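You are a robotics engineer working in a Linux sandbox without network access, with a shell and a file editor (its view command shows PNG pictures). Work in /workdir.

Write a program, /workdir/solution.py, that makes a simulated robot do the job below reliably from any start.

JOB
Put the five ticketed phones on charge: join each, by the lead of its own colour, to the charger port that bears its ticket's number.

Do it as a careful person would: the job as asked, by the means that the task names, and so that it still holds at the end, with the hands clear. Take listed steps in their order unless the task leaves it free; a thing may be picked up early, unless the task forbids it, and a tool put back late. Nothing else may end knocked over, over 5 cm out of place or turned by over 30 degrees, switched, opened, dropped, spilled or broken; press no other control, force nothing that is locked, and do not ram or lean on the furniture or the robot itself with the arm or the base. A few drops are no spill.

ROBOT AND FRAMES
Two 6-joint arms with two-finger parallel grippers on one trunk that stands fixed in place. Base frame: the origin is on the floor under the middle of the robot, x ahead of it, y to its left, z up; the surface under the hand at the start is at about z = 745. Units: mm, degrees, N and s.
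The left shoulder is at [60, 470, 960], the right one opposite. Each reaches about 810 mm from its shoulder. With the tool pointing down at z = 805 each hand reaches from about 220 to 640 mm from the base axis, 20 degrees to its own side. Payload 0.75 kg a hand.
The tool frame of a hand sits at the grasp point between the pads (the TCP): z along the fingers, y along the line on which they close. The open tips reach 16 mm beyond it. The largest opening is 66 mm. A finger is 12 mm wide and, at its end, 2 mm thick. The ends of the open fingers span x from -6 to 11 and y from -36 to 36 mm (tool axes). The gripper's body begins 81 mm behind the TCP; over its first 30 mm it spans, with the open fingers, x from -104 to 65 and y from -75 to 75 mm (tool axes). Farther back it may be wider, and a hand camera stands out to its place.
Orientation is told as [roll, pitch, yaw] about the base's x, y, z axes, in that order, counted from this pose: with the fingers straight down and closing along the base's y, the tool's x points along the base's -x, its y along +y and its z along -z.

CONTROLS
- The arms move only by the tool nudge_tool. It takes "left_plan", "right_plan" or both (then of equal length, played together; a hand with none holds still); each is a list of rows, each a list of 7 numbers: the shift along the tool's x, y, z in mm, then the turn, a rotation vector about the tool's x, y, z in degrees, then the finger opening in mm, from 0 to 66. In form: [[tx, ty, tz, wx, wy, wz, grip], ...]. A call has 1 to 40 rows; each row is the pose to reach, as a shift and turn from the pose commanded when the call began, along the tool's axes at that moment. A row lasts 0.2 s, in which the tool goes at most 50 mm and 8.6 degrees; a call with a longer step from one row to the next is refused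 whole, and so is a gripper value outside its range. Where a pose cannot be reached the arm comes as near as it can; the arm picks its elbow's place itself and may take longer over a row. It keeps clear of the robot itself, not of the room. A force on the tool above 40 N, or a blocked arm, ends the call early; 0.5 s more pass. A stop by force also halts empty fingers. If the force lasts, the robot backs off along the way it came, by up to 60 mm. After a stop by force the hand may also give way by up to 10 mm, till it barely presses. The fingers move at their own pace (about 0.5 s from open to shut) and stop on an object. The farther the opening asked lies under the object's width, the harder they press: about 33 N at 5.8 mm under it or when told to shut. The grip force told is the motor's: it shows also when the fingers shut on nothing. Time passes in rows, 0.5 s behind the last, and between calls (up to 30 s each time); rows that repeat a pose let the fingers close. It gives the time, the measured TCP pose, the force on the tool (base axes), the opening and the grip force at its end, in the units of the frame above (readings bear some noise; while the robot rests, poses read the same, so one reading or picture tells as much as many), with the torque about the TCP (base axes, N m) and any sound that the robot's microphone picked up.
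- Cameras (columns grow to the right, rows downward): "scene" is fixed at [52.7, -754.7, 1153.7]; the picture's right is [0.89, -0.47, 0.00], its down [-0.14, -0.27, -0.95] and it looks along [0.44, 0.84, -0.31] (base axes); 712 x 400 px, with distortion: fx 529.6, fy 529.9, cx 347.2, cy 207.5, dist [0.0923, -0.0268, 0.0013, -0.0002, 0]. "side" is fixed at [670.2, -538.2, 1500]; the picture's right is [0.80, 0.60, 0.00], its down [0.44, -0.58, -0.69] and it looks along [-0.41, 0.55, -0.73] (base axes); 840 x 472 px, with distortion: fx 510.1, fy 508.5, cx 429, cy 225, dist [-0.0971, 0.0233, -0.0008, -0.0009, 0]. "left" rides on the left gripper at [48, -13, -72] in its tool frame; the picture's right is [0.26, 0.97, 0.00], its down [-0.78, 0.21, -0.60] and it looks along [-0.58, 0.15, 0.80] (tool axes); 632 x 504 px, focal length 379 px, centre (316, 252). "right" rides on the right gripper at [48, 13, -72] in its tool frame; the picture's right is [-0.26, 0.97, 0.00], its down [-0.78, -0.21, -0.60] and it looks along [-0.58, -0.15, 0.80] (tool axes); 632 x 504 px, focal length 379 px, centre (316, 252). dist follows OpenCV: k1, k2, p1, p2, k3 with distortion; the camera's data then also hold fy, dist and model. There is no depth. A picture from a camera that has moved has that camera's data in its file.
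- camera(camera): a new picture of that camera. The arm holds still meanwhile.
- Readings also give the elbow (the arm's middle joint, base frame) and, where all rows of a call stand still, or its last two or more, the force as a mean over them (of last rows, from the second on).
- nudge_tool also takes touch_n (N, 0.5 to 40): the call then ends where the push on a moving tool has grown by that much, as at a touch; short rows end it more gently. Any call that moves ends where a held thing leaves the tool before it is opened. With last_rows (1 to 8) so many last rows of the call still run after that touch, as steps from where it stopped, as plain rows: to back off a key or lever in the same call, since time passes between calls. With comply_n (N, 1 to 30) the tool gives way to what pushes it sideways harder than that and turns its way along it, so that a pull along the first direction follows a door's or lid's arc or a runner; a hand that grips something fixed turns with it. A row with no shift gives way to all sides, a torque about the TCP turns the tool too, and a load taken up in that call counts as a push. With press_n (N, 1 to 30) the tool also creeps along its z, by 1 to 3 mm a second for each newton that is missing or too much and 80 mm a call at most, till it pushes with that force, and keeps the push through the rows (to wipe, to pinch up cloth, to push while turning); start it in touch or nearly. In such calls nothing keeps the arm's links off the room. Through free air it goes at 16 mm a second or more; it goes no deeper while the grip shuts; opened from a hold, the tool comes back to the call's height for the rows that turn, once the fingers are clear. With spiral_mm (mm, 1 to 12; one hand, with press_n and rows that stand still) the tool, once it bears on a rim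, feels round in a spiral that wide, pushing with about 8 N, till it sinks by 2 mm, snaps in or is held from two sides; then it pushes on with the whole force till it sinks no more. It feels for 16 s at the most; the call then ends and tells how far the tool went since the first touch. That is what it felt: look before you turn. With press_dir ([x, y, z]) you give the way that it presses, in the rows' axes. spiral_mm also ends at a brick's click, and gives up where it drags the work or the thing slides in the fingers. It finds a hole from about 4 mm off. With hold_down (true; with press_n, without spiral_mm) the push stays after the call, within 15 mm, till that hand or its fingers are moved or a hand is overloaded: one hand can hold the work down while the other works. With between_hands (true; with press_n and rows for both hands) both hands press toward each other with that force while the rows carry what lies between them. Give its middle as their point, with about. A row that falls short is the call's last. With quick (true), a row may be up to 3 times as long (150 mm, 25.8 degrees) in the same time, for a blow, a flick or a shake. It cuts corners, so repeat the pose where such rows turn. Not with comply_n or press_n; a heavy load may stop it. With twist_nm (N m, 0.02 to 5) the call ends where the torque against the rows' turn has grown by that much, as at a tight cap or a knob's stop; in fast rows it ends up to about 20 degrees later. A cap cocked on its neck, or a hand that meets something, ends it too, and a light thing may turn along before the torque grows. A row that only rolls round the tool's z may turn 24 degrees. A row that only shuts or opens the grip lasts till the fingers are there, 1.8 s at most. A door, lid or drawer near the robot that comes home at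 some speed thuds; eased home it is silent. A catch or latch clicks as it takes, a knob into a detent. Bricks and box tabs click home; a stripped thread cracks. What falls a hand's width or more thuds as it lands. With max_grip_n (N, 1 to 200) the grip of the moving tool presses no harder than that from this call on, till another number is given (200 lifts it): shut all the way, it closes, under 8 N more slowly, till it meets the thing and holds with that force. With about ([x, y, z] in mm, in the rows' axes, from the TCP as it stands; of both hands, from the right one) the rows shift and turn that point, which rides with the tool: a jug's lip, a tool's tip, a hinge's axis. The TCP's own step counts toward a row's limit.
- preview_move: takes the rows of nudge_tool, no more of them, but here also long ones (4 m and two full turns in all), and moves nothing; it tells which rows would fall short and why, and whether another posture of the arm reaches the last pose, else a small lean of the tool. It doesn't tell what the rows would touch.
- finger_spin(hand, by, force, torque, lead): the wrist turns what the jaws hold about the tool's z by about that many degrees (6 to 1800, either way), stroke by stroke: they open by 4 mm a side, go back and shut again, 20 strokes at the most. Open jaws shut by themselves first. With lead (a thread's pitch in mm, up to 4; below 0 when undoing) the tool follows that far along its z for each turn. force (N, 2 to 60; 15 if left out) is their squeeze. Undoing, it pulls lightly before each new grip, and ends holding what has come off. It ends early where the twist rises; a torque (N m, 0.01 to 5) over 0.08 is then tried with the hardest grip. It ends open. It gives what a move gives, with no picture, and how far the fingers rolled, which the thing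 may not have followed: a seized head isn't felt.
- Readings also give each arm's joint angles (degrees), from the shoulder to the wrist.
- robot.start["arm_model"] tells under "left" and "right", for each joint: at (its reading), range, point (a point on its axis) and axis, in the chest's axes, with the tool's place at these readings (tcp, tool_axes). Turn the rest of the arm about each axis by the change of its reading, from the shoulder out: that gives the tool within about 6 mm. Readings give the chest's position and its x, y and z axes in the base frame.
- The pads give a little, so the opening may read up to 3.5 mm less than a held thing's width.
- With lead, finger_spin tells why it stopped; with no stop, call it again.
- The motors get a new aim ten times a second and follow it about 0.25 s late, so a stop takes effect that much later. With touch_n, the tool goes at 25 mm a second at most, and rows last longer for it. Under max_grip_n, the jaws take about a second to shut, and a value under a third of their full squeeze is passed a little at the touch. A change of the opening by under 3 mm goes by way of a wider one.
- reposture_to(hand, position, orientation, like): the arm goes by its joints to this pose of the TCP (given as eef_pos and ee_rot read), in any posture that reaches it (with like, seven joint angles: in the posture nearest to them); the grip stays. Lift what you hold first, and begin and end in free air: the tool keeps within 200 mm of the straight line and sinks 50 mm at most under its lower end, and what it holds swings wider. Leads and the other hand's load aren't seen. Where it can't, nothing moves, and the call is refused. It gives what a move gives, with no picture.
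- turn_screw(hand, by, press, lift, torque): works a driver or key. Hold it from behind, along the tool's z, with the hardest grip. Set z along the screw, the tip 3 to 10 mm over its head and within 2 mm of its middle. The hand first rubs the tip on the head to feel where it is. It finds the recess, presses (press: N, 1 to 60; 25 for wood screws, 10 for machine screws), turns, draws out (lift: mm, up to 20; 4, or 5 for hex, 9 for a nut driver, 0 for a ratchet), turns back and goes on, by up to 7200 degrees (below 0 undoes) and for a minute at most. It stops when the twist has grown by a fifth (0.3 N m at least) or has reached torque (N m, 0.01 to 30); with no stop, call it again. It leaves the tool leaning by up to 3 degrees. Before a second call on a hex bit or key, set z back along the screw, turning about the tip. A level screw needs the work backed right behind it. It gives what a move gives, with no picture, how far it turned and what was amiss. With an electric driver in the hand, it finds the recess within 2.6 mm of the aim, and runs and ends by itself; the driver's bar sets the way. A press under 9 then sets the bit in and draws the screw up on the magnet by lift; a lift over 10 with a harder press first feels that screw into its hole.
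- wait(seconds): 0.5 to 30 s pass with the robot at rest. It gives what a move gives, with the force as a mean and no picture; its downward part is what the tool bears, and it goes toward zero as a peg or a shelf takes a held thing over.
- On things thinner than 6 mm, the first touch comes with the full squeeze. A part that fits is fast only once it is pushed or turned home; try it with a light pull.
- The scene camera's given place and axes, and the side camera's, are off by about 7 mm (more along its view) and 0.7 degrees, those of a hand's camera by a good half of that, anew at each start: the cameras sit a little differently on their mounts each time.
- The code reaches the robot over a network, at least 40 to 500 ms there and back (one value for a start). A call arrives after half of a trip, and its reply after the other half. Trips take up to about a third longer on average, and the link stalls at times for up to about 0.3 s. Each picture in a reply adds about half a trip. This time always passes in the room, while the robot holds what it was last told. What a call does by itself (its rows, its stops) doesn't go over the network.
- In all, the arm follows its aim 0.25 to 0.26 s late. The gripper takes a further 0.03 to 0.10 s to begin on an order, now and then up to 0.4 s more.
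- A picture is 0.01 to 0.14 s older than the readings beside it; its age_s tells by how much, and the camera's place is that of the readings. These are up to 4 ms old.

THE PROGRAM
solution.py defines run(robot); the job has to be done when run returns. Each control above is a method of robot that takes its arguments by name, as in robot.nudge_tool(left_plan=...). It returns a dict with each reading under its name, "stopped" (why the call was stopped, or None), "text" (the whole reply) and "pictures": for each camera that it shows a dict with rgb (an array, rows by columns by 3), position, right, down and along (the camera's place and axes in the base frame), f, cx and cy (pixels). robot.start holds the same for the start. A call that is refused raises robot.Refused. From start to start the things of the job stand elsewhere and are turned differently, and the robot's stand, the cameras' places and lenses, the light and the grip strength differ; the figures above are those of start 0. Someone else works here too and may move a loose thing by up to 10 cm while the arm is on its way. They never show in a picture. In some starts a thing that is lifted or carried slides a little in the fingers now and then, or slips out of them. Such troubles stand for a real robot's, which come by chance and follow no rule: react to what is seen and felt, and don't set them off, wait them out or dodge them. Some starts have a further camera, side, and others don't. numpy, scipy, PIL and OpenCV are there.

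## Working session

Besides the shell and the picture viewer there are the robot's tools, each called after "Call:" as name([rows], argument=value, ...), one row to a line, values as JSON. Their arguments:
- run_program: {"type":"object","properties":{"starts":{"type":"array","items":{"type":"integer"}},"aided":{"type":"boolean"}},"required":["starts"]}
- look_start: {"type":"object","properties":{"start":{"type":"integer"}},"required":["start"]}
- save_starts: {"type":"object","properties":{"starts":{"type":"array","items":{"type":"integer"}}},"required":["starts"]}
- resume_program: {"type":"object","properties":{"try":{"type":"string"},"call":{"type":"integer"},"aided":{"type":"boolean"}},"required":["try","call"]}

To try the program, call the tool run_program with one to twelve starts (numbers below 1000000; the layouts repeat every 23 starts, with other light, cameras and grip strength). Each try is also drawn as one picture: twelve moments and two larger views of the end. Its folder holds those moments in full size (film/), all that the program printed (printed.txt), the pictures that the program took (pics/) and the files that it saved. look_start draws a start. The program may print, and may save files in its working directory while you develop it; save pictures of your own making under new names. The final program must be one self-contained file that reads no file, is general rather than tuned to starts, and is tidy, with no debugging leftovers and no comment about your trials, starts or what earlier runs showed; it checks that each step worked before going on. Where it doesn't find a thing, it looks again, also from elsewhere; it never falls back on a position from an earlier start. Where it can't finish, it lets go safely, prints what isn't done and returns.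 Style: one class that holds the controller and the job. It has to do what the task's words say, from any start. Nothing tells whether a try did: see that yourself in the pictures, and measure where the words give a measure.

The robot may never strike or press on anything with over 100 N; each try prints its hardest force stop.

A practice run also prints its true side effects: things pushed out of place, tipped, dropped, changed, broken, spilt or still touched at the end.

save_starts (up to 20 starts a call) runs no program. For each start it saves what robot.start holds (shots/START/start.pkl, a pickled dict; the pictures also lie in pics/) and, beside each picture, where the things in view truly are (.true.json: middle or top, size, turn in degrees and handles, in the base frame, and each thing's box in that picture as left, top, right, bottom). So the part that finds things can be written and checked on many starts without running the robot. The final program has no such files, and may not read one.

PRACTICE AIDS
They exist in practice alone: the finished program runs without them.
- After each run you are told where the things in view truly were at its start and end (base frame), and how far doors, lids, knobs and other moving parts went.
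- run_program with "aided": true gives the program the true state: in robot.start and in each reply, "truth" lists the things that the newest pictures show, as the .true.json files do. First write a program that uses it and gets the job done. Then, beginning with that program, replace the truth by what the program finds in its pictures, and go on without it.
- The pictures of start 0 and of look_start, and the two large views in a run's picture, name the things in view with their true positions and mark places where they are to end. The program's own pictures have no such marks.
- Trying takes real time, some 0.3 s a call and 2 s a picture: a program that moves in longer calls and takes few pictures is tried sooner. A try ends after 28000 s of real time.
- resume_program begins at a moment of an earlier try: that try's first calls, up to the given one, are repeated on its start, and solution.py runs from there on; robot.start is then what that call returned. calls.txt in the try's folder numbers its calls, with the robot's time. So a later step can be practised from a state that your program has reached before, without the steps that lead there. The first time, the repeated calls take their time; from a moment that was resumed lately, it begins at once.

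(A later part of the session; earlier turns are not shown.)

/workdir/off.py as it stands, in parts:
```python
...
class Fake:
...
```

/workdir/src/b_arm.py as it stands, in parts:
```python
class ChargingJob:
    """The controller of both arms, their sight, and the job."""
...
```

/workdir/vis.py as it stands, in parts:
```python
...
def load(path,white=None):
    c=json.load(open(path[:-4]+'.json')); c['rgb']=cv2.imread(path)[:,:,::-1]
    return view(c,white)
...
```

```bash
cd /workdir && cat dev.py x1.py mk.sh off.py tools.py
```

```text
import pickle, os, time, traceback
np.set_printoptions(suppress=True, linewidth=200, precision=1)
def say(*a): print(*a, file=open('notes.txt', 'a'))
def fmt(T): return '%s %s' % (T[:3, 3].round(1), Rotation.from_matrix(T[:3, :3] * [-1, 1, -1]).as_euler('xyz', degrees=True).round(1))
def fmp(T): return 'None' if T is None else '%s %s' % (T[:3, 3].round(1), Rotation.from_matrix(T[:3, :3]).as_euler('xyz', degrees=True).round(1))
class Spy:
    def __init__(s, robot): s.r = robot; s.start = robot.start; s.n = 0; s.truth = {}; s.last = robot.start
    def __getattr__(s, name):
        f = getattr(s.r, name)
        def call(**k):
            rep = f(**k); s.n += 1
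            if 'truth' in rep: s.truth.update({t['name']: t for t in rep['truth']})
            if name != 'camera': s.last = rep
            return rep
        return call
class Dev(ChargingJob):
    def save(s, tag):
        d = {k: v for k, v in s.__dict__.items() if k != 'robot'}
        d['views'] = d['views'][:VIEWS_SAVED]
        pickle.dump((s.robot.n, d), open('ck%04d.pkl' % s.robot.n, 'wb')); say('CHECKPOINT', s.robot.n, tag)
    def follow(s, arm, path, options):
        r = super().follow(arm, path, options)
        say('  #%d %s t%.0f' % (s.robot.n, arm.name[0], r['time']), fmt(s.tool(arm)), 'dq', ((arm.joints - path[-1]) / DEG * 10).round().astype(int), 'F', arm.force, 'w', arm.width, r['stopped'] or '')
        return r
    def sight_rack(s, arm, view):
        a = s.tool(arm); view.n = s.robot.n
        pickle.dump((s.robot.n, {k: v for k, v in arm.__dict__.items() if k != 'held'}, set(s.taken), arm.held and (arm.held.lead.hue, arm.held.kind, arm.held.hole, getattr(arm.held, 'in_hand', None))), open('looks.pkl', 'ab'))
        n = super().sight_rack(arm, view); d = twist(inverse(a) @ s.tool(arm))
        say('  #%d look %s' % (s.robot.n, arm.name[0]), n, (d[:3] / DEG).round(1), d[3:].round(1)); return n
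def resume(robot, path):
    j = Dev.__new__(Dev); n, d = pickle.load(open(path, 'rb')); j.__dict__.update(d); j.robot = Spy(robot); j.robot.n = n; return j
VIEWS_SAVED = 0
def true_plug(j, plug):
    name = '%s %s plug' % (plug.kind, ['purple', 'green', 'blue', 'yellow', 'red'][plug.lead.number]); t = j.robot.truth.get(name)
    if not t: return 'no truth'
    c = [v['centre'][1] - {'purple': -310, 'green': -220, 'blue': -130, 'yellow': 130, 'red': 220}[k.split()[0]] for k, v in j.robot.truth.items() if 'phone' in k]
    a = (t['yaw'] + 90) * DEG; d = (plug.size.body[0] - plug.size.nose[0]) / 2
    return 'TRUE %s yaw %s tilt %s' % ((np.array(t['centre']) - (525, c[0] if c else 0, 745) + (d * np.cos(a), d * np.sin(a), 0)).round(1), t['yaw'] + 90, t.get('tilt'))
def run(robot):
    j = Dev(Spy(robot)); j.survey()
    for kind, arm, plug in ((0, j.arms[0], j.leads[1].plugs[0]), (1, j.arms[1], j.leads[0].plugs[1])):
        plug.pose = j.last_sight(plug); say(fmp(plug.pose), true_plug(j, plug))
        G = grip_on(plug.size, LEAN)
        j.travel(arm, shifted(plug.pose @ frame(shift=(-25, 0, 0)) @ G, (0, 0, 40)))
        v = j.look(arm); plug.pose = j.last_sight(plug); say(fmp(plug.pose), true_plug(j, plug))
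        j.move(arm, shifted(plug.pose @ frame(shift=(-4, 0, 0)) @ G, (0, 0, 14)), grip=plug.size.body[1] + 14, stride=15)
        v = j.look(arm); plug.pose = j.last_sight(plug); say(fmp(plug.pose), true_plug(j, plug))
        plug.pose = frame((0, 0, heading(plug.pose)), plug.pose[:3, 3])
        goal = plug.pose @ G; say('goal', fmt(goal))
        j.move(arm, shifted(goal, (0, 0, 4)), stride=5); j.move(arm, goal, stride=2.5); j.settle(arm, goal, (4, 0, 16), (1, 1, 0.6))
        j.look(arm)
        r = j.set_grip(arm, 0); say(arm.width, r[arm.name + '_grip_force'], fmt(j.tool(arm)))
        arm.held = plug; plug.in_hand = inverse(G)
        def held():
            v = j.look(arm); ok = j.sight_held_plug(arm, v); say('held', ok, fmp(inverse(plug.in_hand @ G)), round(plug.fit.share, 2), fmp(j.tool(arm) @ plug.in_hand), true_plug(j, plug))
        held()
        j.move(arm, shifted(j.tool(arm), (-10, 0, 45)), stride=10); held()
        for x in (-45, -22):
            j.move(arm, frame(shift=(x, plug.hole, 40)) @ inverse(plug.in_hand), stride=10); held()
        j.save('ready')
        n = plug.size.nose[0]
        goal = frame(shift=(-n - 3, plug.hole, 40)) @ inverse(plug.in_hand)
        j.move(arm, goal, stride=3); j.settle(arm, goal, carry(plug.in_hand, (n, 0, 0)), (1.5, 0.35, 0.35)); held()
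        j.save('near')
        for x in np.arange(-n - 1, 4.1, 2):
            r = j.follow(arm, np.array(j.route(arm, [frame(shift=(min(x, (j.tool(arm) @ plug.in_hand)[0, 3] + 3), plug.hole, 40)) @ inverse(plug.in_hand)], 1.0)), {}); say(x, fmp(j.tool(arm) @ plug.in_hand), [l for l in r['text'].split('\n') if 'sound' in l or 'heard' in l])
        held()
        r = j.nudge(arm, [[0, 0, 0, 0, 0, 0, 0]] * 15, press_n=12, press_dir=j.tool(arm)[0, :3].tolist()); say(fmp(j.tool(arm) @ plug.in_hand), arm.force, r['text'])
        held()
        j.set_grip(arm, plug.size.body[1] + 8); arm.held = None; j.taken.add(plug.hole); arm.play *= 0
        j.move(arm, shifted(j.tool(arm), (-10, 0, 20)), shifted(j.tool(arm), (-30, 0, 50)), stride=8); j.look(arm); say(true_plug(j, plug))
#!/bin/bash
cd /workdir && cat src/[a-y]_*.py dev.py "$1" > solution.py && python -m py_compile solution.py
import pickle,json,glob,cv2,numpy as np,time,sys
np.set_printoptions(suppress=True,linewidth=190,precision=2)
exec(''.join(open(f).read() for f in sorted(glob.glob('/workdir/src/[a-y]_*.py'))))
def getpic(path):
    c=json.load(open(path[:-4]+'.json')); c['rgb']=cv2.imread(path)[:,:,::-1]; return c
class Fake:
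    def __init__(s,st): s.start=pickle.load(open(f'/workdir/shots/{st}/start.pkl','rb'))
    def camera(s,camera): return {'pictures':{camera:getpic(s.path)}}
def replay(job,arm,path):
    job.robot.path=path; v=job.look(arm); v.path=path; return v
from tools import montage,zoom
def dots(im,v,cam,P,col,s=1,r=1):
    for u in project(v,cam,np.array(P,float)):
        if np.abs(u).max()<3000: cv2.circle(im,tuple(int(round(x)) for x in (u+.5)*s-.5),r,col,-1)
    return im
def raw(v,s=1): return cv2.resize(cv2.imread(v.path),None,fx=s,fy=s,interpolation=cv2.INTER_CUBIC)
PAL=np.array([(0,0,0),(200,200,200),(40,80,120),(255,0,255),(0,100,0)],np.uint8)
def looks(run):
    f=open(f'/workdir/runs/{run}/looks.pkl','rb'); L=[]
    while True:
        try: L.append(pickle.load(f))
        except EOFError: break
    P=sorted(p for p in glob.glob(f'/workdir/runs/{run}/pics/*.png') if not p.split('/')[-1].startswith('000_') and ('left' in p or 'right' in p))
    P.sort(key=lambda p:int(p.split('/')[-1].split('_')[0]))
    P=P[-len(L):] if len(P)>len(L) else P
    return {l[0]:(l,p) for l,p in zip(L,P)}
HUE=[-92,128,-138,45,1]
def again(run,n,L=None):
    (n,a,taken,held),p=(L or looks(run))[n]; job=ChargingJob(Fake(0)); job.taken=taken
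    job.leads=[SimpleNamespace(number=k,hue=h*DEG) for k,h in enumerate(HUE)]
    arm=SimpleNamespace(**a); arm.held=None; v=job.new_view(arm,getpic(p)); v.path=p; v.rack_points=job.sight_rack(arm,v); v.camera=job.camera(arm); job.chart(v); v.held=held
    return job,arm,v
MP=np.array([(200,50,150),(0,200,0),(255,80,0),(0,220,255),(0,0,255),(180,180,180),(0,0,0)],np.uint8)
def fmp(T): return 'None' if T is None else '%s %s' % (T[:3, 3].round(1), Rotation.from_matrix(T[:3, :3]).as_euler('xyz', degrees=True).round(1))
def outline(im,v,pose,size,s,col=(0,255,255)):
    cam=inverse(pose)@v.camera; e=plug_edges(cam[:3,3],size)
    o=unit(np.cross(e.tangent,e.point-cam[:3,3])); o*=-np.sign((o*e.higher).sum(1,keepdims=True)); P=e.point+o*e.radius[:,None]
    dots(im,v,cam,P[e.shown],col,s); dots(im,v,cam,P[~e.shown],(0,0,255),s); return im
def crop(im,v,P,s,n=400):
    u=project(v,v.camera,np.array([P],float))[0]*s; return cv2.getRectSubPix(im,(n,n),(float(u[0]),float(u[1])))
import cv2, numpy as np, sys
def montage(paths, cols, scale=1.0, out='tmp/m.png', labels=None):
    ims=[cv2.imread(p) if isinstance(p,str) else p for p in paths]
    ims=[cv2.resize(i,None,fx=scale,fy=scale,interpolation=cv2.INTER_AREA if scale<1 else cv2.INTER_CUBIC) for i in ims]
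    h=max(i.shape[0] for i in ims); w=max(i.shape[1] for i in ims)
    rows=(len(ims)+cols-1)//cols
    M=np.zeros((rows*h,cols*w,3),np.uint8)
    for k,i in enumerate(ims):
        r,c=divmod(k,cols); M[r*h:r*h+i.shape[0],c*w:c*w+i.shape[1]]=i
        if labels: cv2.putText(M,str(labels[k]),(c*w+4,r*h+16),0,0.55,(0,255,255),2)
    cv2.imwrite(out,M)
def zoom(path,x0,y0,x1,y1,s,grid=20,gain=1.0):
    im=cv2.imread(path) if isinstance(path,str) else path
    M=np.array([[s,0,-x0*s+0],[0,s,-y0*s+0]],float)
    z=cv2.warpAffine(im,M,(int((x1-x0)*s),int((y1-y0)*s)),flags=cv2.INTER_CUBIC)
    z=np.clip(z*gain,0,255).astype(np.uint8)
    if grid:
        for x in range((x0//grid+1)*grid,x1,grid):
            cv2.line(z,(int((x-x0)*s),0),(int((x-x0)*s),8),(0,255,255),1); cv2.putText(z,str(x),(int((x-x0)*s)+2,20),0,0.4,(0,255,255),1)
        for y in range((y0//grid+1)*grid,y1,grid):
            cv2.line(z,(0,int((y-y0)*s)),(8,int((y-y0)*s)),(0,255,255),1); cv2.putText(z,str(y),(10,int((y-y0)*s)+4),0,0.4,(0,255,255),1)
    return z
```

```bash
cd /workdir && cat runs/011_start2/notes.txt | cut -c1-200; cat x2.py; ls runs
```

```text
  #1 r t4 [-204.7 -450.4  217. ] [-0.3 -0.4  0.1] dq [ 2 -3 -1 -5  1  3] F [ 1.6  1.3 -0.3] w 66.1 
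  #2 l t6 [-125.7   49.7  211.9] [  0.2 -24.5  -0.2] dq [ 0  3  0  4  0 -3] F [ 0.9 -0.3  1.1] w 65.7 
  #3 look l 196 [ 0.8 -2.3  3.2] [-3.3 17.2 -6. ]
  #4 l t12 [-146.4  -37.1  182.7] [  0.3 -10.2  -0. ] dq [ 1  1  3 -3 -2  2] F [-2.6  4.6 -1.1] w 65.7 
  #5 look l 100 [-0.1 -0.1 -0.3] [-0.7  0.3  0.2]
  #6 l t16 [-125.5  201.8  190.3] [ -0.6 -15.2   0.2] dq [-3 -4 -1  5  0 -5] F [ 1.7 -1.7  0. ] w 65.7 
  #7 look l 89 [-0.3  0.   0.2] [0.9 0.4 0.4]
  #8 l t20 [-150.3    0.4  145.1] [ 0.3 -4.7  0.3] dq [ 0  5  0  0 -1  4] F [-1.7  2.6 -1.3] w 65.7 
  #9 look l 94 [ 0.2  0.1 -0. ] [ 0.2 -0.3  0.1]
  #10 l t23 [-148.   176.5  151.6] [-0.1 -5.3 -0.2] dq [-3 -2  0  0 -1 -6] F [ 2.2 -2.2 -0.4] w 65.7 
  #11 look l 82 [-0.1  0.1  0.1] [0.1 0.1 0. ]
  #12 l t26 [-149.1  258.6  151.1] [-0.1 -5.  -0.3] dq [ 1  1 -3  1  2 -3] F [ 1.5 -1.4  0.1] w 65.7 
  #13 look l 51 [-0.1  0.  -0. ] [0.  0.4 0.2]
  #14 l t29 [-208.   312.2  216.5] [ 0.1 -0.7  0.2] dq [ 1 -7  4 -4 -4  5] F [ 1.2 -1.7 -0.8] w 65.7 
  #15 r t32 [-125.3 -208.9  211.3] [  0.1 -24.   -0.2] dq [-2  6 -4 11  2 -5] F [-1.4 -1.6  0.7] w 66.1 
  #16 look r 171 [ 0.5 -1.9  1.9] [-2.8 30.3 -1.5]
  #17 r t38 [-150.6  -66.1  182.4] [ -0.3 -10.3   0.3] dq [ 0  7 -9 -4  3 -2] F [-2.6 -4.  -0.6] w 66.1 
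  #18 look r 122 [0.6 0.  0. ] [ 4.3 -1.4  0.3]
  #19 r t42 [-129.8 -312.4  188.7] [  0.5 -15.3  -0.2] dq [-1 -6  1  3  0 -1] F [ 1.7  1.7 -0.5] w 66.1 
  #20 look r 73 [-0.1 -0.1  0.1] [-0.5  0.1 -0.1]
  #21 r t45 [-148.7 -176.3  146.1] [-0.4 -5.   0.1] dq [-1  4  1 -3 -2 -1] F [-1.6 -2.1  0. ] w 66.1 
  #22 look r 136 [0.2 0.  0. ] [ 0.1 -0.7  0.2]
  #23 r t48 [-148.4 -290.4  151. ] [ 0.  -5.   0.1] dq [-2  1 -3  1  2 -4] F [ 1.9  1.8 -0.2] w 66.1 
  #24 look r 85 [-0.  -0.1  0. ] [ 0.1 -0.1  0.1]
  #25 r t51 [-149.4 -359.9  151.2] [ 0.3 -5.3  0.2] dq [-1 -2  1  1 -3 -3] F [ 0.3  1.6 -0.3] w 66.1 
  #26 look r 46 [-0. -0. -0.] [-0.1  0.2  0.1]
[-97.4 143.9   4. ] [-0.2  0.1 13.7] TRUE [-97.9 144.9   4. ] yaw 13.0 tilt 90
  #27 r t57 [-209.  -423.7  217.4] [-0.3 -0.4 -0. ] dq [ 2 -3  1 -5 -1  4] F [ 2.   0.6 -0.2] w 66.1 
  #28 l t60 [-139.   131.2   54.8] [  0.1 -32.4  13.5] dq [ 2  8 -6  7  0 -6] F [ 1.  -0.4  0.8] w 65.7 
  #29 look l 56 [0.5 0.3 0.3] [ 2.3 -0.9 -1.3]
[-96.8 146.2   4.5] [ 0.1  0.5 13.2] TRUE [-97.9 144.9   4. ] yaw 13.0 tilt 90
  #30 l t64 [-112.4  142.3   33.7] [ -0.1 -32.9  13.5] dq [-4  3 -4 -6  0  3] F [-1.9  2.1  0.5] w 31.0 
  #31 look l 26 [-0.   0.   0.1] [ 0.4  0.  -0.2]
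[-96.5 146.3   4.4] [-0.8 -1.2 13.2] TRUE [-97.9 144.9   4. ] yaw 13.0 tilt 90
goal [-112.7  142.5   19.5] [ -0.  -33.   13.2]
  #32 l t67 [-112.9  143.3   23.7] [ -0.1 -33.   13.3] dq [ 0 -1  2 -2 -1  2] F [-0.5  0.2  0.7] w 31.0 
  #33 l t69 [-114.3  142.1   21. ] [  0.1 -32.9  12.9] dq [ 2 -3  2  4  1 -5] F [-2.5  3.2  3.6] w 30.6 
  #34 l t70 [-114.1  141.7   20.9] [  0.2 -32.9  13.2] dq [ 3 -2  0  4  4 -1] F [-7.2  4.3  7.4] w 30.1 
  #35 l t71 [-114.   141.4   21. ] [  0.2 -33.   13.1] dq [ 3 -3  3 -2  0  1] F [-10.8   5.3  13. ] w 29.4 
  #36 l t72 [-113.8  140.7   20.9] [  0.2 -33.1  13.1] dq [ 3 -2  1 -1  1  1] F [-16.9   8.6  23.3] w 28.5 
  #37 l t73 [-113.7  140.5   20.8] [  0.2 -33.3  13.3] dq [ 4 -1  0 -2  2  4] F [-19.1   8.8  24.5] w 28.1 
  #38 l t74 [-113.6  140.3   21. ] [  0.5 -33.2  13. ] dq [ 3 -2 -1  4  2 -7] F [-21.6  10.7  26.4] w 28.0 
  #39 l t76 [-114.2  141.4   21.1] [  0.9 -33.2  13.1] dq [ 3 -2  0  4  5 -2] F [-6.4  3.4  7.3] w 30.3 stopped in row 2 (left hand): the force on the tool passed its limit at 40 N (the readings are f
  #40 l t77 [-107.7  138.6   24.4] [ -0.2 -33.6  13.9] dq [-3 -3 -6 -1 -2 -1] F [-1.2  1.   1.2] w 31.2 
  #41 look l 27 [-0.  0.  0.] [ 0.3  0.  -0.1]
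16.1 23.2 [-107.4  138.4   24.5] [ -0.1 -33.6  13.8]
  #43 look l 13 [-0.  0.  0.] [ 0.1 -0.   0. ]
held True [-6.6  0.1 -0.5] [ 0.8 -0.9 -0.5] 0.72 [-96.7 141.1   5.4] [ 0.9  0.4 13.7] TRUE [-96.9 140.    5. ] yaw 14.0 tilt 90
  #44 l t83 [-118.8  133.7   74. ] [ -1.1 -34.2  13.9] dq [ 6 -5  1 -8 -1 10] F [ 1.  -1.6 -1.9] w 16.1 
  #45 look l 40 [-0.1 -0.1 -0.1] [-0.1 -0.2  0.2]
held True [-5.9 -0.  -2. ] [ 1.1 -1.1 -0.6] 0.81 [-106.2  136.9   54.3] [ 0.3 -0.3 13.5] TRUE [-107.9  135.9   55. ] yaw 13.0 tilt 90
  #46 l t88 [-60.3  35.2  49.6] [ -0.3 -33.    0.5] dq [-1 10  1  6  4 -3] F [-3.4  2.3  0.5] w 16.1 
  #47 look l 34 [-0.1  0.  -0.1] [0.8 0.  0.4]
held True [-6.1  0.  -1.5] [ 1.6 -0.5 -0.2] 0.77 [-48.3  35.8  29.2] [1.1 0.6 1.2] TRUE [-49.6  35.   30. ] yaw 0.0 tilt 89
  #48 l t92 [-34.5  30.3  58.8] [ -1.5 -33.5  -0.2] dq [ 1  2 -2  1  0 -4] F [-3.3  2.3  0.6] w 16.1 
  #49 look l 48 [-0.1 -0.   0. ] [0.2 0.2 0.2]
held True [-6.2  0.1 -1.5] [ 1.6 -0.1 -0.1] 0.84 [-22.2  30.3  39.3] [ 0.2 -0.4 -0.2] TRUE [-23.7  29.9  40. ] yaw -1.0 tilt 89
CHECKPOINT 49 ready
  #50 l t95 [-23.7  31.6  59.5] [ -1.7 -33.3  -0.2] dq [-1 -1  2 -4 -4  1] F [-1.4  3.   0.6] w 16.1 
  #51 l t96 [-24.3  31.3  62.7] [ -2.  -33.2  -0.1] dq [-1 -4  1  4  0 -4] F [ 2.2 -1.6 -2.2] w 16.1 
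  #52 l t97 [-23.3  30.6  59.4] [ -2.  -33.1   0.1] dq [ 0  2 -3  0  0  2] F [-0.6  1.7  0.6] w 16.1 
  #53 l t98 [-25.4  29.5  59.6] [ -1.7 -33.2  -0.3] dq [ 3  1 -1 -3  2  2] F [ 2.6 -1.5 -1.1] w 16.1 
  #54 l t99 [-23.5  32.   59.9] [ -1.7 -33.2  -0.1] dq [-1  0  1  0 -1 -1] F [ 2.3 -3.4 -1.5] w 16.1 
  #55 l t101 [-24.3  31.9  60. ] [ -1.6 -33.1   0. ] dq [0 0 0 1 3 1] F [ 1.5 -1.5 -1.6] w 16.1 
  #56 l t102 [-24.3  30.6  59.5] [ -1.7 -33.3  -0.1] dq [ 0  0  1 -3 -2  3] F [-1.4  1.9 -0.3] w 16.1 
  #57 l t103 [-24.4  31.1  59.1] [ -1.7 -33.1  -0.1] dq [ 0  1 -1  3  0 -3] F [ 1.4 -3.  -1.2] w 16.1 
  #58 look l 42 [ 0. -0.  0.] [ 0.2 -0.1  0.1]
held True [-6.1  0.2 -1.6] [ 1.9  0.2 -0.4] 0.81 [-12.2  30.9  40. ] [ 0.4 -0.4 -0.3] TRUE [-14.7  30.9  41. ] yaw -1.0 tilt 89
CHECKPOINT 58 near
  #59 l t105 [-22.1  31.8  59.2] [ -2.1 -32.9   0.5] dq [ 0  1  1 -5  0  4] F [-3.1  2.  -0.2] w 16.1 
-10.0 [-9.7 31.7 39.5] [ 0.1 -0.2  0.1] []
  #60 l t107 [-20.5  31.3  59.6] [ -2.4 -32.7   0.7] dq [ 0  0  1  1 -1  0] F [-2.   2.2  0.5] w 16.1 
-8.0 [-8.3 31.1 39.8] [-0.1  0.1  0.1] []
  #61 l t108 [-19.3  30.4  59.8] [ -2.5 -32.7   0.7] dq [ 1 -1  1  1 -1  1] F [-2.8  2.5  0.5] w 16.1 
-6.0 [-7.  30.2 40. ] [-0.2  0.1  0. ] []
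  #62 l t110 [-18.   30.3  59.8] [ -1.8 -32.4   0.1] dq [ 2  0 -2  6  5 -8] F [-7.   3.8  2.2] w 16.1 
-4.0 [-5.8 30.2 39.9] [ 0.3  0.4 -0.2] []
  #63 l t112 [-15.3  31.1  59.7] [ -2.4 -32.6   0.8] dq [0 0 0 3 0 0] F [-9.3  5.7  5.4] w 16.1 
-2.0 [-3.1 30.9 39.9] [-0.2  0.2  0.1] []
  #64 l t113 [-15.1  31.1  59.7] [ -2.3 -32.7   0.7] dq [ 2 -3  6 -2 -1  6] F [-11.    5.9   4.3] w 16.1 
0.0 [-2.9 30.9 39.9] [-0.1  0.1  0.1] []
  #65 l t115 [-14.4  30.9  58.9] [ -2.1 -32.8   0.5] dq [ 2 -1  4 -4 -1  6] F [-12.3   7.4   6.6] w 16.1 
2.0 [-2.1 30.8 39.1] [ 0.1 -0.   0. ] []
  #66 l t116 [-12.7  30.6  58.7] [ -1.6 -32.7  -0.1] dq [ 2  2 -1 -1  4 -3] F [-12.3   7.2   7.2] w 16.1 
4.0 [-0.5 30.6 38.9] [ 0.5  0.1 -0.3] []
  #67 look l 40 [-0. -0.  0.] [0.3 0.2 0.1]
held True [-6.5  0.1 -0.9] [2.1 1.2 0.2] 0.79 [-0.8 30.8 39.7] [ 0.3 -0.9  0.3] TRUE [-2.7 31.  40. ] yaw 0.0 tilt 89
[ 1.9 30.9 39.3] [ 0.3 -0.4  0.5] [-15.2   9.2   8.3] time: 122.2
left_eef_pos: [519.2, 98.5, 798.2]
left_ee_rot: [-2.7, -29.8, 4.5]
left_wrist_force: [-15.2, 9.2, 8.3]
left_mean force: [-15.19, 9.1, 7.9]
left_torque: [0.08, 0.03, 0.17]
left_gripper_width: 16.1
left_grip_force: 23.4
left_joint angles: [45.8, 46.2, 0.0, 74.5, -31.9, 41.7, 70.4]
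left_elbow: [242.1, 285.5, 1122.8]
right_eef_pos: [311.7, -368.9, 960.5]
right_ee_rot: [1.5, 0.6, 2.2]
right_wrist_force: [0.3, 0.7, 0.7]
right_mean force: [-0.03, 0.07, -0.03]
right_torque: [0.0, -0.01, 0.02]
right_gripper_width: 66.1
right_grip_force: 0.2
right_joint angles: [20.7, -12.9, 0.0, 123.5, 1.8, 69.6, 17.8]
right_elbow: [53.0, -472.9, 1266.8]
left joints allow a turn about the tool's z of: [240.0, -100.0]
chest position: [-0.2, -0.0, 960.1]
chest axes: [[1.0, 0.0, 0.0005], [0.0, 1.0, -0.0002], [-0.0005, 0.0002, 1.0]]
heard: snap
stops so far: 1, the hardest at 40 N
  #69 look l 29 [-0.  0. -0.] [ 0.1 -0.   0. ]
held True [-6.6  0.1 -0.7] [1.8 1.4 0.1] 0.81 [ 1.6 30.8 39.7] [ 0.  -0.6  0.3] TRUE [-0.7 31.  40. ] yaw 0.0 tilt 89
  #71 l t127 [-30.8  37.4 106.3] [ -1.9 -32.8   0.8] dq [-12   2   4 -10  -9   5] F [ 2.5 -2.2 -1.3] w 24.7 
  #72 look l 72 [-0. -0. -0.] [-0.1  0.3  0.1]
TRUE [-0.7 31.  40. ] yaw 0.0 tilt 89
[ -87.6 -182.6    3.5] [  0.2   0.  -17.4] TRUE [ -87.6 -182.6    4. ] yaw -17.0 tilt 90
  #73 l t132 [-206.3  314.2  220.5] [-0.3 -1.3 -0.4] dq [ -7  -8   1  -2  -7 -11] F [ 1.2 -0.9  0.3] w 24.7 
  #74 r t136 [-128.7 -169.    51.9] [ -0.4 -32.1 -17. ] dq [-1 10 -6  9 -2 -8] F [-0.2 -0.1  1.6] w 66.1 
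  #75 look r 87 [ 0.1 -0.   0.1] [-1.6 -0.4 -0.1]
[ -88.8 -182.     5.1] [ -0.3   1.5 -17.4] TRUE [ -87.6 -182.6    4. ] yaw -17.0 tilt 90
  #76 r t139 [-104.8 -174.2   37.3] [ -0.3 -31.8 -17.2] dq [-2  2 -9  1  4 -6] F [-1.6 -1.   0.4] w 25.9 
  #77 look r 24 [-0. -0. -0.] [-0.2  0.1 -0.2]
[ -88.2 -182.4    4.7] [  0.4   0.8 -17.3] TRUE [ -87.6 -182.6    4. ] yaw -17.0 tilt 90
goal [-104.3 -177.4   20.3] [ -0.  -33.  -17.3]
  #78 r t142 [-104.7 -179.    22.8] [ -0.1 -33.  -17.3] dq [-1  0  4 -2 -3  2] F [0.8 0.7 0.3] w 25.9 
  #79 r t144 [-104.8 -175.3   20. ] [ -0.  -32.8 -17.5] dq [ 1  2 -5  6  3 -4] F [-1.  -0.9  0.6] w 25.9 
  #80 r t145 [-103.3 -178.    19.9] [  0.  -32.9 -17.7] dq [-1  0  1 -3 -2  2] F [ 1.7  2.4 -1. ] w 25.9 
  #81 look r 22 [-0.  0. -0.] [-0.  -0.1 -0.1]
11.4 23.5 [-103.2 -179.    20.1] [ -0.2 -32.9 -17.7]
  #83 look r 14 [-0. -0. -0.] [-0.1 -0.2 -0.1]
held True [0.8 0.1 0.3] [ 0.3 -1.  -0.5] 0.72 [ -88.1 -184.1    5.1] [  0.3   1.2 -18.1] TRUE [ -87.7 -184.8    5. ] yaw -19.0 tilt 91
  #84 r t151 [-114.6 -179.4   64.2] [ -0.2 -33.  -18. ] dq [ 0  1  1 -3  0  5] F [ 2.1  1.5 -1.9] w 11.4 
  #85 look r 26 [-0.  0. -0.] [ 0.  0. -0.]
held True [0.4 0.1 0.3] [ 0.2 -0.4 -0.8] 0.86 [ -99.7 -184.6   49.1] [  0.4   0.5 -18.6] TRUE [ -99.7 -184.8   48. ] yaw -19.0 tilt 91
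  #86 r t156 [ -58.6 -307.3   59.1] [ -0.7 -33.5   1.5] dq [ -1  -2  -9  21   1 -28] F [ 1.   1.1 -2.2] w 11.4 
  #87 look r 31 [-0.1  0.1 -0. ] [-0.4  0.6 -0.4]
held True [-0.4 -0.1  0.9] [-0.2  1.  -0.4] 0.81 [ -42.9 -306.6   44.8] [-0.5 -1.5  0.7] TRUE [ -42.3 -306.8   44. ] yaw 1.0 tilt 94
  #88 r t159 [ -39.  -310.9   52.4] [ -0.  -31.8   0.3] dq [ 0  3  2 -5 -2  8] F [-2.1 -0.9  0.2] w 11.4 
  #89 look r 31 [0. 0. 0.] [-0.1  0.  -0.1]
held True [-0.1 -0.2 -0.2] [-0.8  2.  -0.3] 0.92 [ -22.8 -311.1   37.1] [-0.4 -0.8 -0.3] TRUE [ -23.2 -311.    37. ] yaw 0.0 tilt 93
CHECKPOINT 89 ready
  #90 r t162 [ -25.5 -312.    53.8] [  0.5 -31.    0.3] dq [-2  3  0 -6 -1  5] F [-2.3 -0.3  0.6] w 11.4 
  #91 r t163 [ -26.1 -309.7   56. ] [  0.3 -31.    0.6] dq [ 1  0 -2  6  4 -7] F [ 1.2  0.7 -2.3] w 11.4 
  #92 r t165 [ -27.3 -310.1   56.5] [  0.4 -30.9   0.4] dq [ 1 -2  2  2  0  0] F [ 0.3  0.7 -1.1] w 11.4 
  #93 r t166 [ -26.  -311.3   55.3] [  0.6 -30.9   0.4] dq [-3  0  2  1 -5 -3] F [-1.2 -1.2  1. ] w 11.4 
  #94 r t167 [ -25.3 -309.8   56.3] [  0.6 -30.9   0.3] dq [ 0  1 -3  5  3 -3] F [ 0.2 -0.3 -1.6] w 11.4 
  #95 r t168 [ -25.3 -309.1   58.2] [  1.  -31.2   0.2] dq [ 0 -3  0 -3 -2  4] F [ 2.1  2.1 -2.2] w 11.4 
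  #96 r t169 [ -27.  -311.5   53.2] [ -0.2 -30.7   1.1] dq [ 1  3  0 -6  3 -1] F [-0.7  0.8  0.8] w 11.4 
  #97 r t170 [ -25.2 -309.2   55.9] [  0.3 -31.    0.7] dq [ 0  1 -3  4  0 -1] F [ 0.2  0.  -1.2] w 11.4 
  #98 look r 22 [-0. -0. -0.] [ 0.   0.1 -0. ]
held True [ 0.  -0.2 -0.4] [-0.7  2.2  0.4] 0.83 [  -8.8 -308.9   40.1] [-0.5 -0.3  0.7] TRUE [  -9.3 -308.8   40. ] yaw 1.0 tilt 92
CHECKPOINT 98 near
  #99 r t173 [ -23.4 -312.4   54.2] [  1.  -30.7  -0.7] dq [-3  2  0 -2 -2  2] F [-1.9 -0.3 -0.2] w 11.4 
-7.3 [  -6.3 -312.2   38.2] [ 0.1  0.1 -0.3] []
  #100 r t174 [ -22.2 -310.3   55.2] [  0.8 -30.8  -0.2] dq [ 0  1  0 -3  0  2] F [-3.2 -2.2 -0.7] w 11.4 
-5.3 [  -5.1 -310.1   39.3] [-0.1 -0.   0.1] []
  #101 r t176 [ -22.1 -310.2   55.1] [  0.9 -30.7  -0.4] dq [ 1 -1  3 -4 -1  6] F [-2.8 -1.3  1.1] w 11.4 
-3.3 [  -5.  -310.    39.1] [-0.   0.1 -0. ] []
  #102 r t178 [ -20.6 -309.6   55.3] [  0.9 -30.2  -0.3] dq [  1   0  -2  15   4 -15] F [-6.5 -1.9  2. ] w 11.4 
-1.2999999999999998 [  -3.6 -309.3   39.2] [-0.1  0.5  0. ] []
  #103 r t179 [ -19.8 -309.1   55.2] [  1.  -30.3  -0.3] dq [  2   0   0  11   2 -10] F [-8.3 -1.7  2.4] w 11.4 
0.7000000000000002 [  -2.8 -308.9   39.1] [0.  0.5 0.1] []
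  #104 r t181 [ -17.8 -309.1   55. ] [  1.1 -30.9  -0.5] dq [ 2  1  2 -8 -2 11] F [-10.   -3.1   1.8] w 11.4 
2.7 [  -0.6 -308.9   39.1] [ 0.1 -0.1 -0. ] []
  #105 look r 22 [-0.  -0.1 -0. ] [-0.3 -0.2 -0.1]
held True [ 1.  -0.2 -0.6] [-0.9 -0.3  0.3] 0.75 [  -0.9 -309.    38.7] [ 0.   2.3 -0.2] TRUE [  -2.2 -309.    39. ] yaw 0.0 tilt 92
[   2.4 -309.2   38.6] [-0.1  2.5 -0.3] [-13.3  -3.1   5.5] time: 185.9
left_eef_pos: [314.7, 369.3, 964.0]
left_ee_rot: [-2.6, 1.1, 2.4]
left_wrist_force: [0.5, -0.5, -0.5]
left_mean force: [0.18, -0.08, -0.14]
left_torque: [0.04, -0.04, 0.06]
left_gripper_width: 24.7
left_grip_force: 0.1
left_joint angles: [19.5, -12.8, 0.0, 122.7, 3.0, 70.2, 20.8]
left_elbow: [50.1, 473.0, 1266.8]
right_eef_pos: [508.8, -261.3, 798.1]
right_ee_rot: [0.2, -29.9, 0.6]
right_wrist_force: [-13.3, -3.1, 5.5]
right_mean force: [-14.62, -3.48, 4.42]
right_torque: [0.01, 0.15, -0.01]
right_gripper_width: 11.4
right_grip_force: 22.6
right_joint angles: [30.6, 29.9, 0.0, 107.1, -41.8, 21.7, 66.3]
right_elbow: [234.5, -371.2, 1191.5]
right joints allow a turn about the tool's z of: [110.0, -240.0]
chest position: [-0.2, -0.1, 960.1]
chest axes: [[1.0, 0.0, 0.0004], [0.0, 1.0, 0.0], [-0.0004, 0.0, 1.0]]
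heard: snap
stops so far: 1, the hardest at 40 N
  #107 look r 20 [ 0. -0. -0.] [ 0.1  0.2 -0. ]
held True [ 0.4 -0.3  0.5] [-1.   1.9  0.1] 0.75 [   1.2 -309.    40. ] [-0.1  0.3 -0.5] TRUE [   0.8 -309.    40. ] yaw 0.0 tilt 92
  #109 r t192 [ -37.8 -313.1  106.9] [  1.3 -31.8  -1.1] dq [-9  2 -5 -5 -4 -1] F [ 2.5  1.9 -0.9] w 20.5 
  #110 look r 65 [-0.  -0.1  0.1] [ 0.2 -0.  -0. ]
TRUE [   0.8 -309.    40. ] yaw 0.0 tilt 91
def run(robot):
    j = Dev(Spy(robot)); rng = np.random.default_rng(1); log = []
    for arm in j.arms:
        j.park(j.arms[arm is j.arms[0]]); arm.parked = False
        r = j.robot.reposture_to(hand=arm.name, position=[380, 200 * arm.side, 900], orientation=[0, -20, 0]); j.take_readings(arm, r)
        cmd = hand_pose([380, 200 * arm.side, 900], 0, -20, 0); say(r['text'][:300])
        def go(goal, parts):
            nonlocal cmd
            ch = twist(inverse(cmd) @ goal); q0 = arm.joints
            rows = [[*(ch[3:] * p).tolist(), *(ch[:3] * p / DEG).tolist(), 66.] for p in parts]
            qa = j.backward(arm, nudged(cmd, ch * 0.9), arm.joints)[0]
            r = j.nudge(arm, rows); cmd = goal; qc = j.backward(arm, cmd, arm.joints)[0]
            log.append((arm.name, len(parts), r['time'], q0, arm.joints, qc, qc - qa, arm.force)); pickle.dump(log, open('fr.pkl', 'wb'))
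        for k in range(5):
            P = np.array([rng.uniform(400, 490), rng.uniform(30, 330) * arm.side, rng.uniform(830, 850)])
            go(hand_pose(P + [-30, 0, 50], 0, -33, 0), np.linspace(0, 1, 12)[1:])
            go(hand_pose(P, 0, -33, 0), [0.3, 0.55, 0.75, 0.88, 0.96, 1, 1])
            for d, w in (([0, 0, 20], [3, 0, 3]), ([0, 0, -20], [-3, 0, -3]), ([20, 0, 0], [0, 3, 0]), ([-20, 0, 0], [0, -3, 0]), ([-10, 20, 0], [0, 0, 0]), ([10, -20, 0], [0, 0, 0])):
                go(frame(shift=cmd[:3, 3] + d) @ frame(np.array(w) * DEG) @ frame(shift=-cmd[:3, 3]) @ cmd, [0.25, 0.5, 0.7, 0.85, 0.95, 1, 1])
                if k == 1:
                    go(cmd, [1] * 5); go(cmd, [1] * 20)
003_start7
004_start0
005_start2
005_start4
006_start2
007_start2
008_start2
009_start2
010_start2
010_start30
010_start9
011_start2
```

View /workdir/runs/011_start2/film.png

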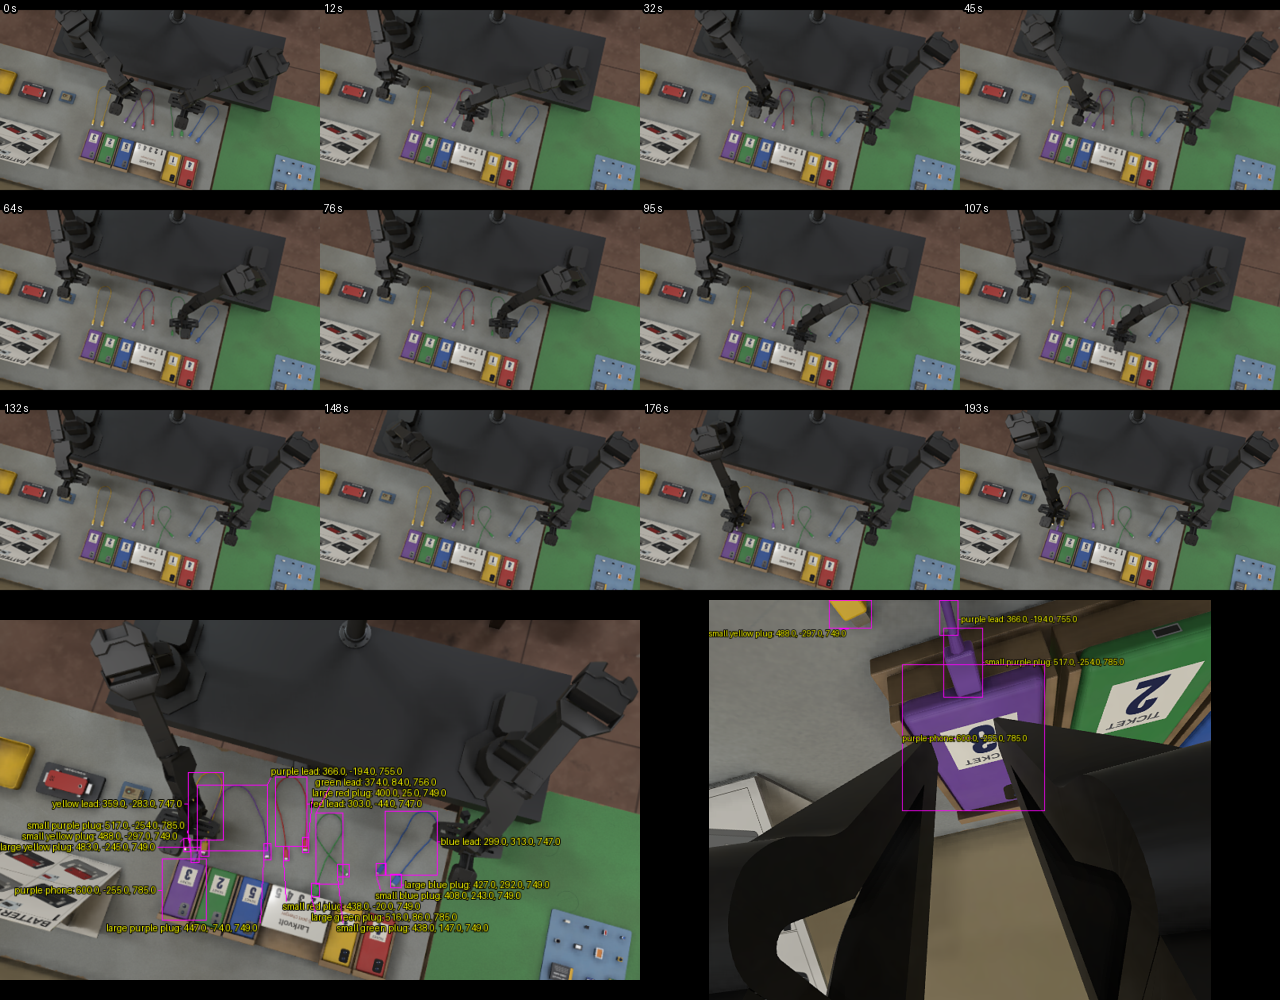

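```bash
cd /workdir && cat fr3.py; python fr3.py | cut -c1-200 | head -70; python - <<'E'
import pickle,numpy as np
np.set_printoptions(suppress=True,precision=2,linewidth=200)
s=pickle.load(open('shots/2/start.pkl','rb')); m=s['arm_model']['left']
for k,v in m.items(): print(k,np.array(v).tolist())
E
```

```text
from off import *
D=180/np.pi; rows=[]
for st in (2,9,30):
  job=ChargingJob(Fake(st%23)); L=pickle.load(open(f'runs/010_start{st}/fr.pkl','rb')); last={}
  for l in L:
    arm=job.arms[l[0]=='right']; q=l[4]; el=306*np.sin(q[1]+0.07); 
    T,J=job.forward(arm,q); w=T[:3,3]-200*T[:3,2]; r2=np.hypot(*(w[:2]-arm.pivots[1][:2])); 
    rows.append((st,arm.side,l[1],r2,*((l[5]-l[4])*D),*((l[4]-l[3])*D),*(l[6]*D),l[2]))
R=np.array(rows); e=R[:,4:10];dq=R[:,10:16];way=R[:,16:22]
for j in range(3):
  for s in (1,-1):
    for n in (7,11):
      k=(R[:,2]==n)&(dq[:,j]*s>0.25)&(way[:,j]*s>0); p=np.polyfit(R[k,3]-500,e[k,j],1); res=e[k,j]-np.polyval(p,R[k,3]-500)
      print(j,s,n,k.sum(),'at500 %.2f per100 %.2f sd %.2f'%(p[1],p[0]*100,res.std()),'by size',[round(res[(np.abs(dq[k,j])>a)&(np.abs(dq[k,j])<b)].mean(),2) for a,b in ((0,1),(1,2),(2,4),(4,99)) if ((np.abs(dq[k,j])>a)&(np.abs(dq[k,j])<b)).any()],R[k,3].min().round(),R[k,3].max().round())
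k=np.flatnonzero(R[:,2]==20); 
for j in range(6): print('creep',j,np.polyfit(e[k-1,j],dq[k,j]/4.7,1),np.corrcoef(e[k-1,j],dq[k,j])[0,1].round(2))
0 1 7 87 at500 0.33 per100 -0.02 sd 0.09 by size [np.float64(0.01), np.float64(-0.01), np.float64(0.0)] 312.0 493.0
0 1 11 18 at500 0.25 per100 -0.02 sd 0.09 by size [np.float64(-0.02), np.float64(0.06), np.float64(0.1), np.float64(-0.04)] 297.0 465.0
0 -1 7 117 at500 -0.32 per100 -0.02 sd 0.11 by size [np.float64(-0.06), np.float64(0.0), np.float64(0.01)] 297.0 499.0
0 -1 11 12 at500 -0.33 per100 -0.01 sd 0.13 by size [np.float64(0.06), np.float64(0.0), np.float64(-0.03)] 294.0 375.0
1 1 7 107 at500 -0.51 per100 -0.13 sd 0.10 by size [np.float64(-0.09), np.float64(0.01), np.float64(0.03), np.float64(-0.0)] 312.0 499.0
1 1 11 9 at500 0.12 per100 0.94 sd 0.11 by size [np.float64(0.06), np.float64(-0.03)] 447.0 465.0
1 -1 7 76 at500 -2.16 per100 -0.43 sd 0.12 by size [np.float64(0.0), np.float64(0.05), np.float64(-0.03)] 297.0 486.0
1 -1 11 21 at500 -2.15 per100 -0.45 sd 0.12 by size [np.float64(0.0)] 294.0 426.0
2 1 7 87 at500 0.04 per100 -0.02 sd 0.16 by size [np.float64(-0.21), np.float64(0.03), np.float64(-0.01), np.float64(0.02)] 297.0 486.0
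2 1 11 18 at500 -0.12 per100 -0.08 sd 0.17 by size [np.float64(0.0)] 294.0 426.0
2 -1 7 117 at500 -0.97 per100 -0.03 sd 0.17 by size [np.float64(0.02), np.float64(0.04), np.float64(0.01), np.float64(-0.05)] 312.0 499.0
2 -1 11 12 at500 -1.27 per100 -0.20 sd 0.11 by size [np.float64(0.0), np.float64(-0.0)] 306.0 465.0
creep 0 [ 0.03 -0.  ] 0.83
creep 1 [0.03 0.03] 0.95
creep 2 [0.06 0.02] 0.88
creep 3 [0.04 0.01] 0.41
creep 4 [0.07 0.  ] 0.58
creep 5 [ 0.03 -0.  ] 0.38
at [50.6, 9.86, 0.0, 78.89, 0.05, 92.57, 50.38]
range [[-175.0, 175.0], [-104.0, 70.0], [0.0, 0.0], [2.0, 178.0], [-175.0, 175.0], [-105.0, 126.0], [-175.0, 175.0]]
point [[60.0, 470.0, -48.0], [60.0, 470.0, 0.0], [60.0, 470.0, 0.0], [129.8, 385.0, 285.4], [256.8, 230.5, 289.7], [320.2, 153.2, 291.9], [318.6, 155.0, 187.2]]
axis [[0.0, 0.0, -1.0], [0.7727, 0.6347, 0.0], [0.0, 0.0, 0.0], [0.7727, 0.6347, 0.0], [-0.6346, 0.7726, -0.0219], [0.7728, 0.6347, -0.0008], [0.0151, -0.0172, 0.9997]]
slides [False, False, False, False, False, False, False]
tcp [317.3, 156.6, 92.2]
tool_axes [[-0.9999, 0.003, 0.0144], [0.0032, 0.9998, 0.0171], [-0.0143, 0.0172, -0.9998]]
```

```bash
cd /workdir && cat > fr4.py <<'E'
from off import *
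D=180/np.pi
for st in (2,9,30):
  job=ChargingJob(Fake(st%23)); L=pickle.load(open(f'runs/010_start{st}/fr.pkl','rb')); grp=[]
  for l in L:
    if l[1]==11: grp.append([])
    elif l[1]==7: grp[-1].append(((l[5]-l[4])*D,(l[4]-l[3])*D,l[6]*D,l[0]))
  for g in grp[::2]:
    out=g[0][3][0]+' '
    for j in range(3):
      for s in (1,-1):
        out+='%-32s'%' '.join('%.2f'%e[j] for e,dq,w,_ in g if dq[j]*s>0.25 and w[j]*s>0)
    print(st,out)
E
python fr4.py
```

```text
2 l 0.17 0.29 0.37                  -0.17 -0.20 -0.33 -0.19         -0.10 -0.32 -0.25 -0.24         -1.23 -1.51 -1.34               0.07 0.26 0.27                  -0.98 -0.88 -0.89 -0.82         
2 l 0.44 0.27 0.40                  -0.25 -0.24 -0.30 -0.20         -0.46 -0.45 -0.40               -1.93 -1.95                     -0.14 0.32 0.33                 -1.10 -1.25 -0.97 -1.19         
2 l 0.44 0.41 0.52                  -0.40 0.02 -0.23 -0.13          -0.39 -0.31 -0.25 -0.27         -1.26 -1.53 -1.31               0.14 -0.00 -0.09                -0.80 -1.03 -1.11 -0.88         
2 r 0.28 0.32 0.19                  -0.38 -0.36 -0.31 -0.43         -0.53 -0.43 -0.45 -0.49         -1.90 -1.86 -1.77               0.11 0.16 -0.09                 -0.70 -0.85 -1.10 -0.88         
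2 r 0.36 0.40 0.39                  -0.28 -0.55 -0.32 -0.37         -0.51 -0.23 -0.41               -1.77 -1.61                     -0.16 -0.02                     -0.57 -0.96 -0.87               
9 l 0.36 0.26 0.07                  -0.31 -0.37 -0.30 -0.48         -0.13 -0.37 -0.44 -0.25         -1.56 -1.37 -1.40               -0.08 0.16 0.10                 -0.91 -0.74 -0.80 -0.87         
9 l 0.36 0.32 0.32                  -0.20 -0.39 -0.29 -0.23         -0.40 -0.26 -0.64               -1.96 -1.96                     -0.10 0.02 0.16                 -0.87 -0.86 -1.18 -0.65         
9 l 0.44 0.33 0.58                  -0.15 -0.59 -0.37 -0.22         -0.49 -0.57 -0.46 -0.42         -1.61 -1.43 -1.35               0.24 0.09 0.02                  -0.58 -0.76 -0.89 -0.66         
9 r 0.13 0.24 0.32                  -0.17 -0.34 -0.35 -0.21         -0.41 -0.34 -0.61               -2.15 -1.98 -1.83               0.34 0.19 -0.22                 -0.95 -0.97 -0.71 -0.99         
9 r 0.40 0.30 0.34                  -0.30 -0.51 -0.31 -0.18         -0.31 -0.37 -0.48               -1.49 -1.60                     -0.47 -0.07                     -0.93 -0.73 -0.80               
30 l 0.32 0.18 0.23                  -0.34 -0.29 -0.21 -0.46         -0.27 -0.36 -0.24 -0.25         -1.32 -1.28 -1.28               0.10 0.10 0.13                  -0.75 -1.10 -1.06 -0.85         
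30 l 0.38 0.32                       -0.32 -0.27 -0.35 -0.30         -0.57 -0.39 -0.42               -1.78 -1.71                     0.24 0.05 0.02                  -0.96 -1.24 -1.16 -1.08         
30 l 0.33 0.39 0.54                  -0.27 -0.43 -0.17 -0.10         -0.25 -0.40 -0.14 -0.20         -1.23 -1.45 -1.23               0.13 0.09 0.05                  -0.93 -0.97 -1.38 -1.04         
30 r 0.33 0.38 0.28                  -0.27 -0.17 -0.29 -0.36         -0.38 -0.22 -0.28 -0.41         -1.76 -1.87                     -0.19 0.00 0.13                 -0.96 -1.16 -1.20 -0.88         
30 r 0.26 0.42 0.40                  -0.27 -0.21 -0.30 -0.15         -0.28 -0.35 -0.37               -1.74 -1.80                     -0.08 -0.01                     -0.93 -0.79 -1.06               
```

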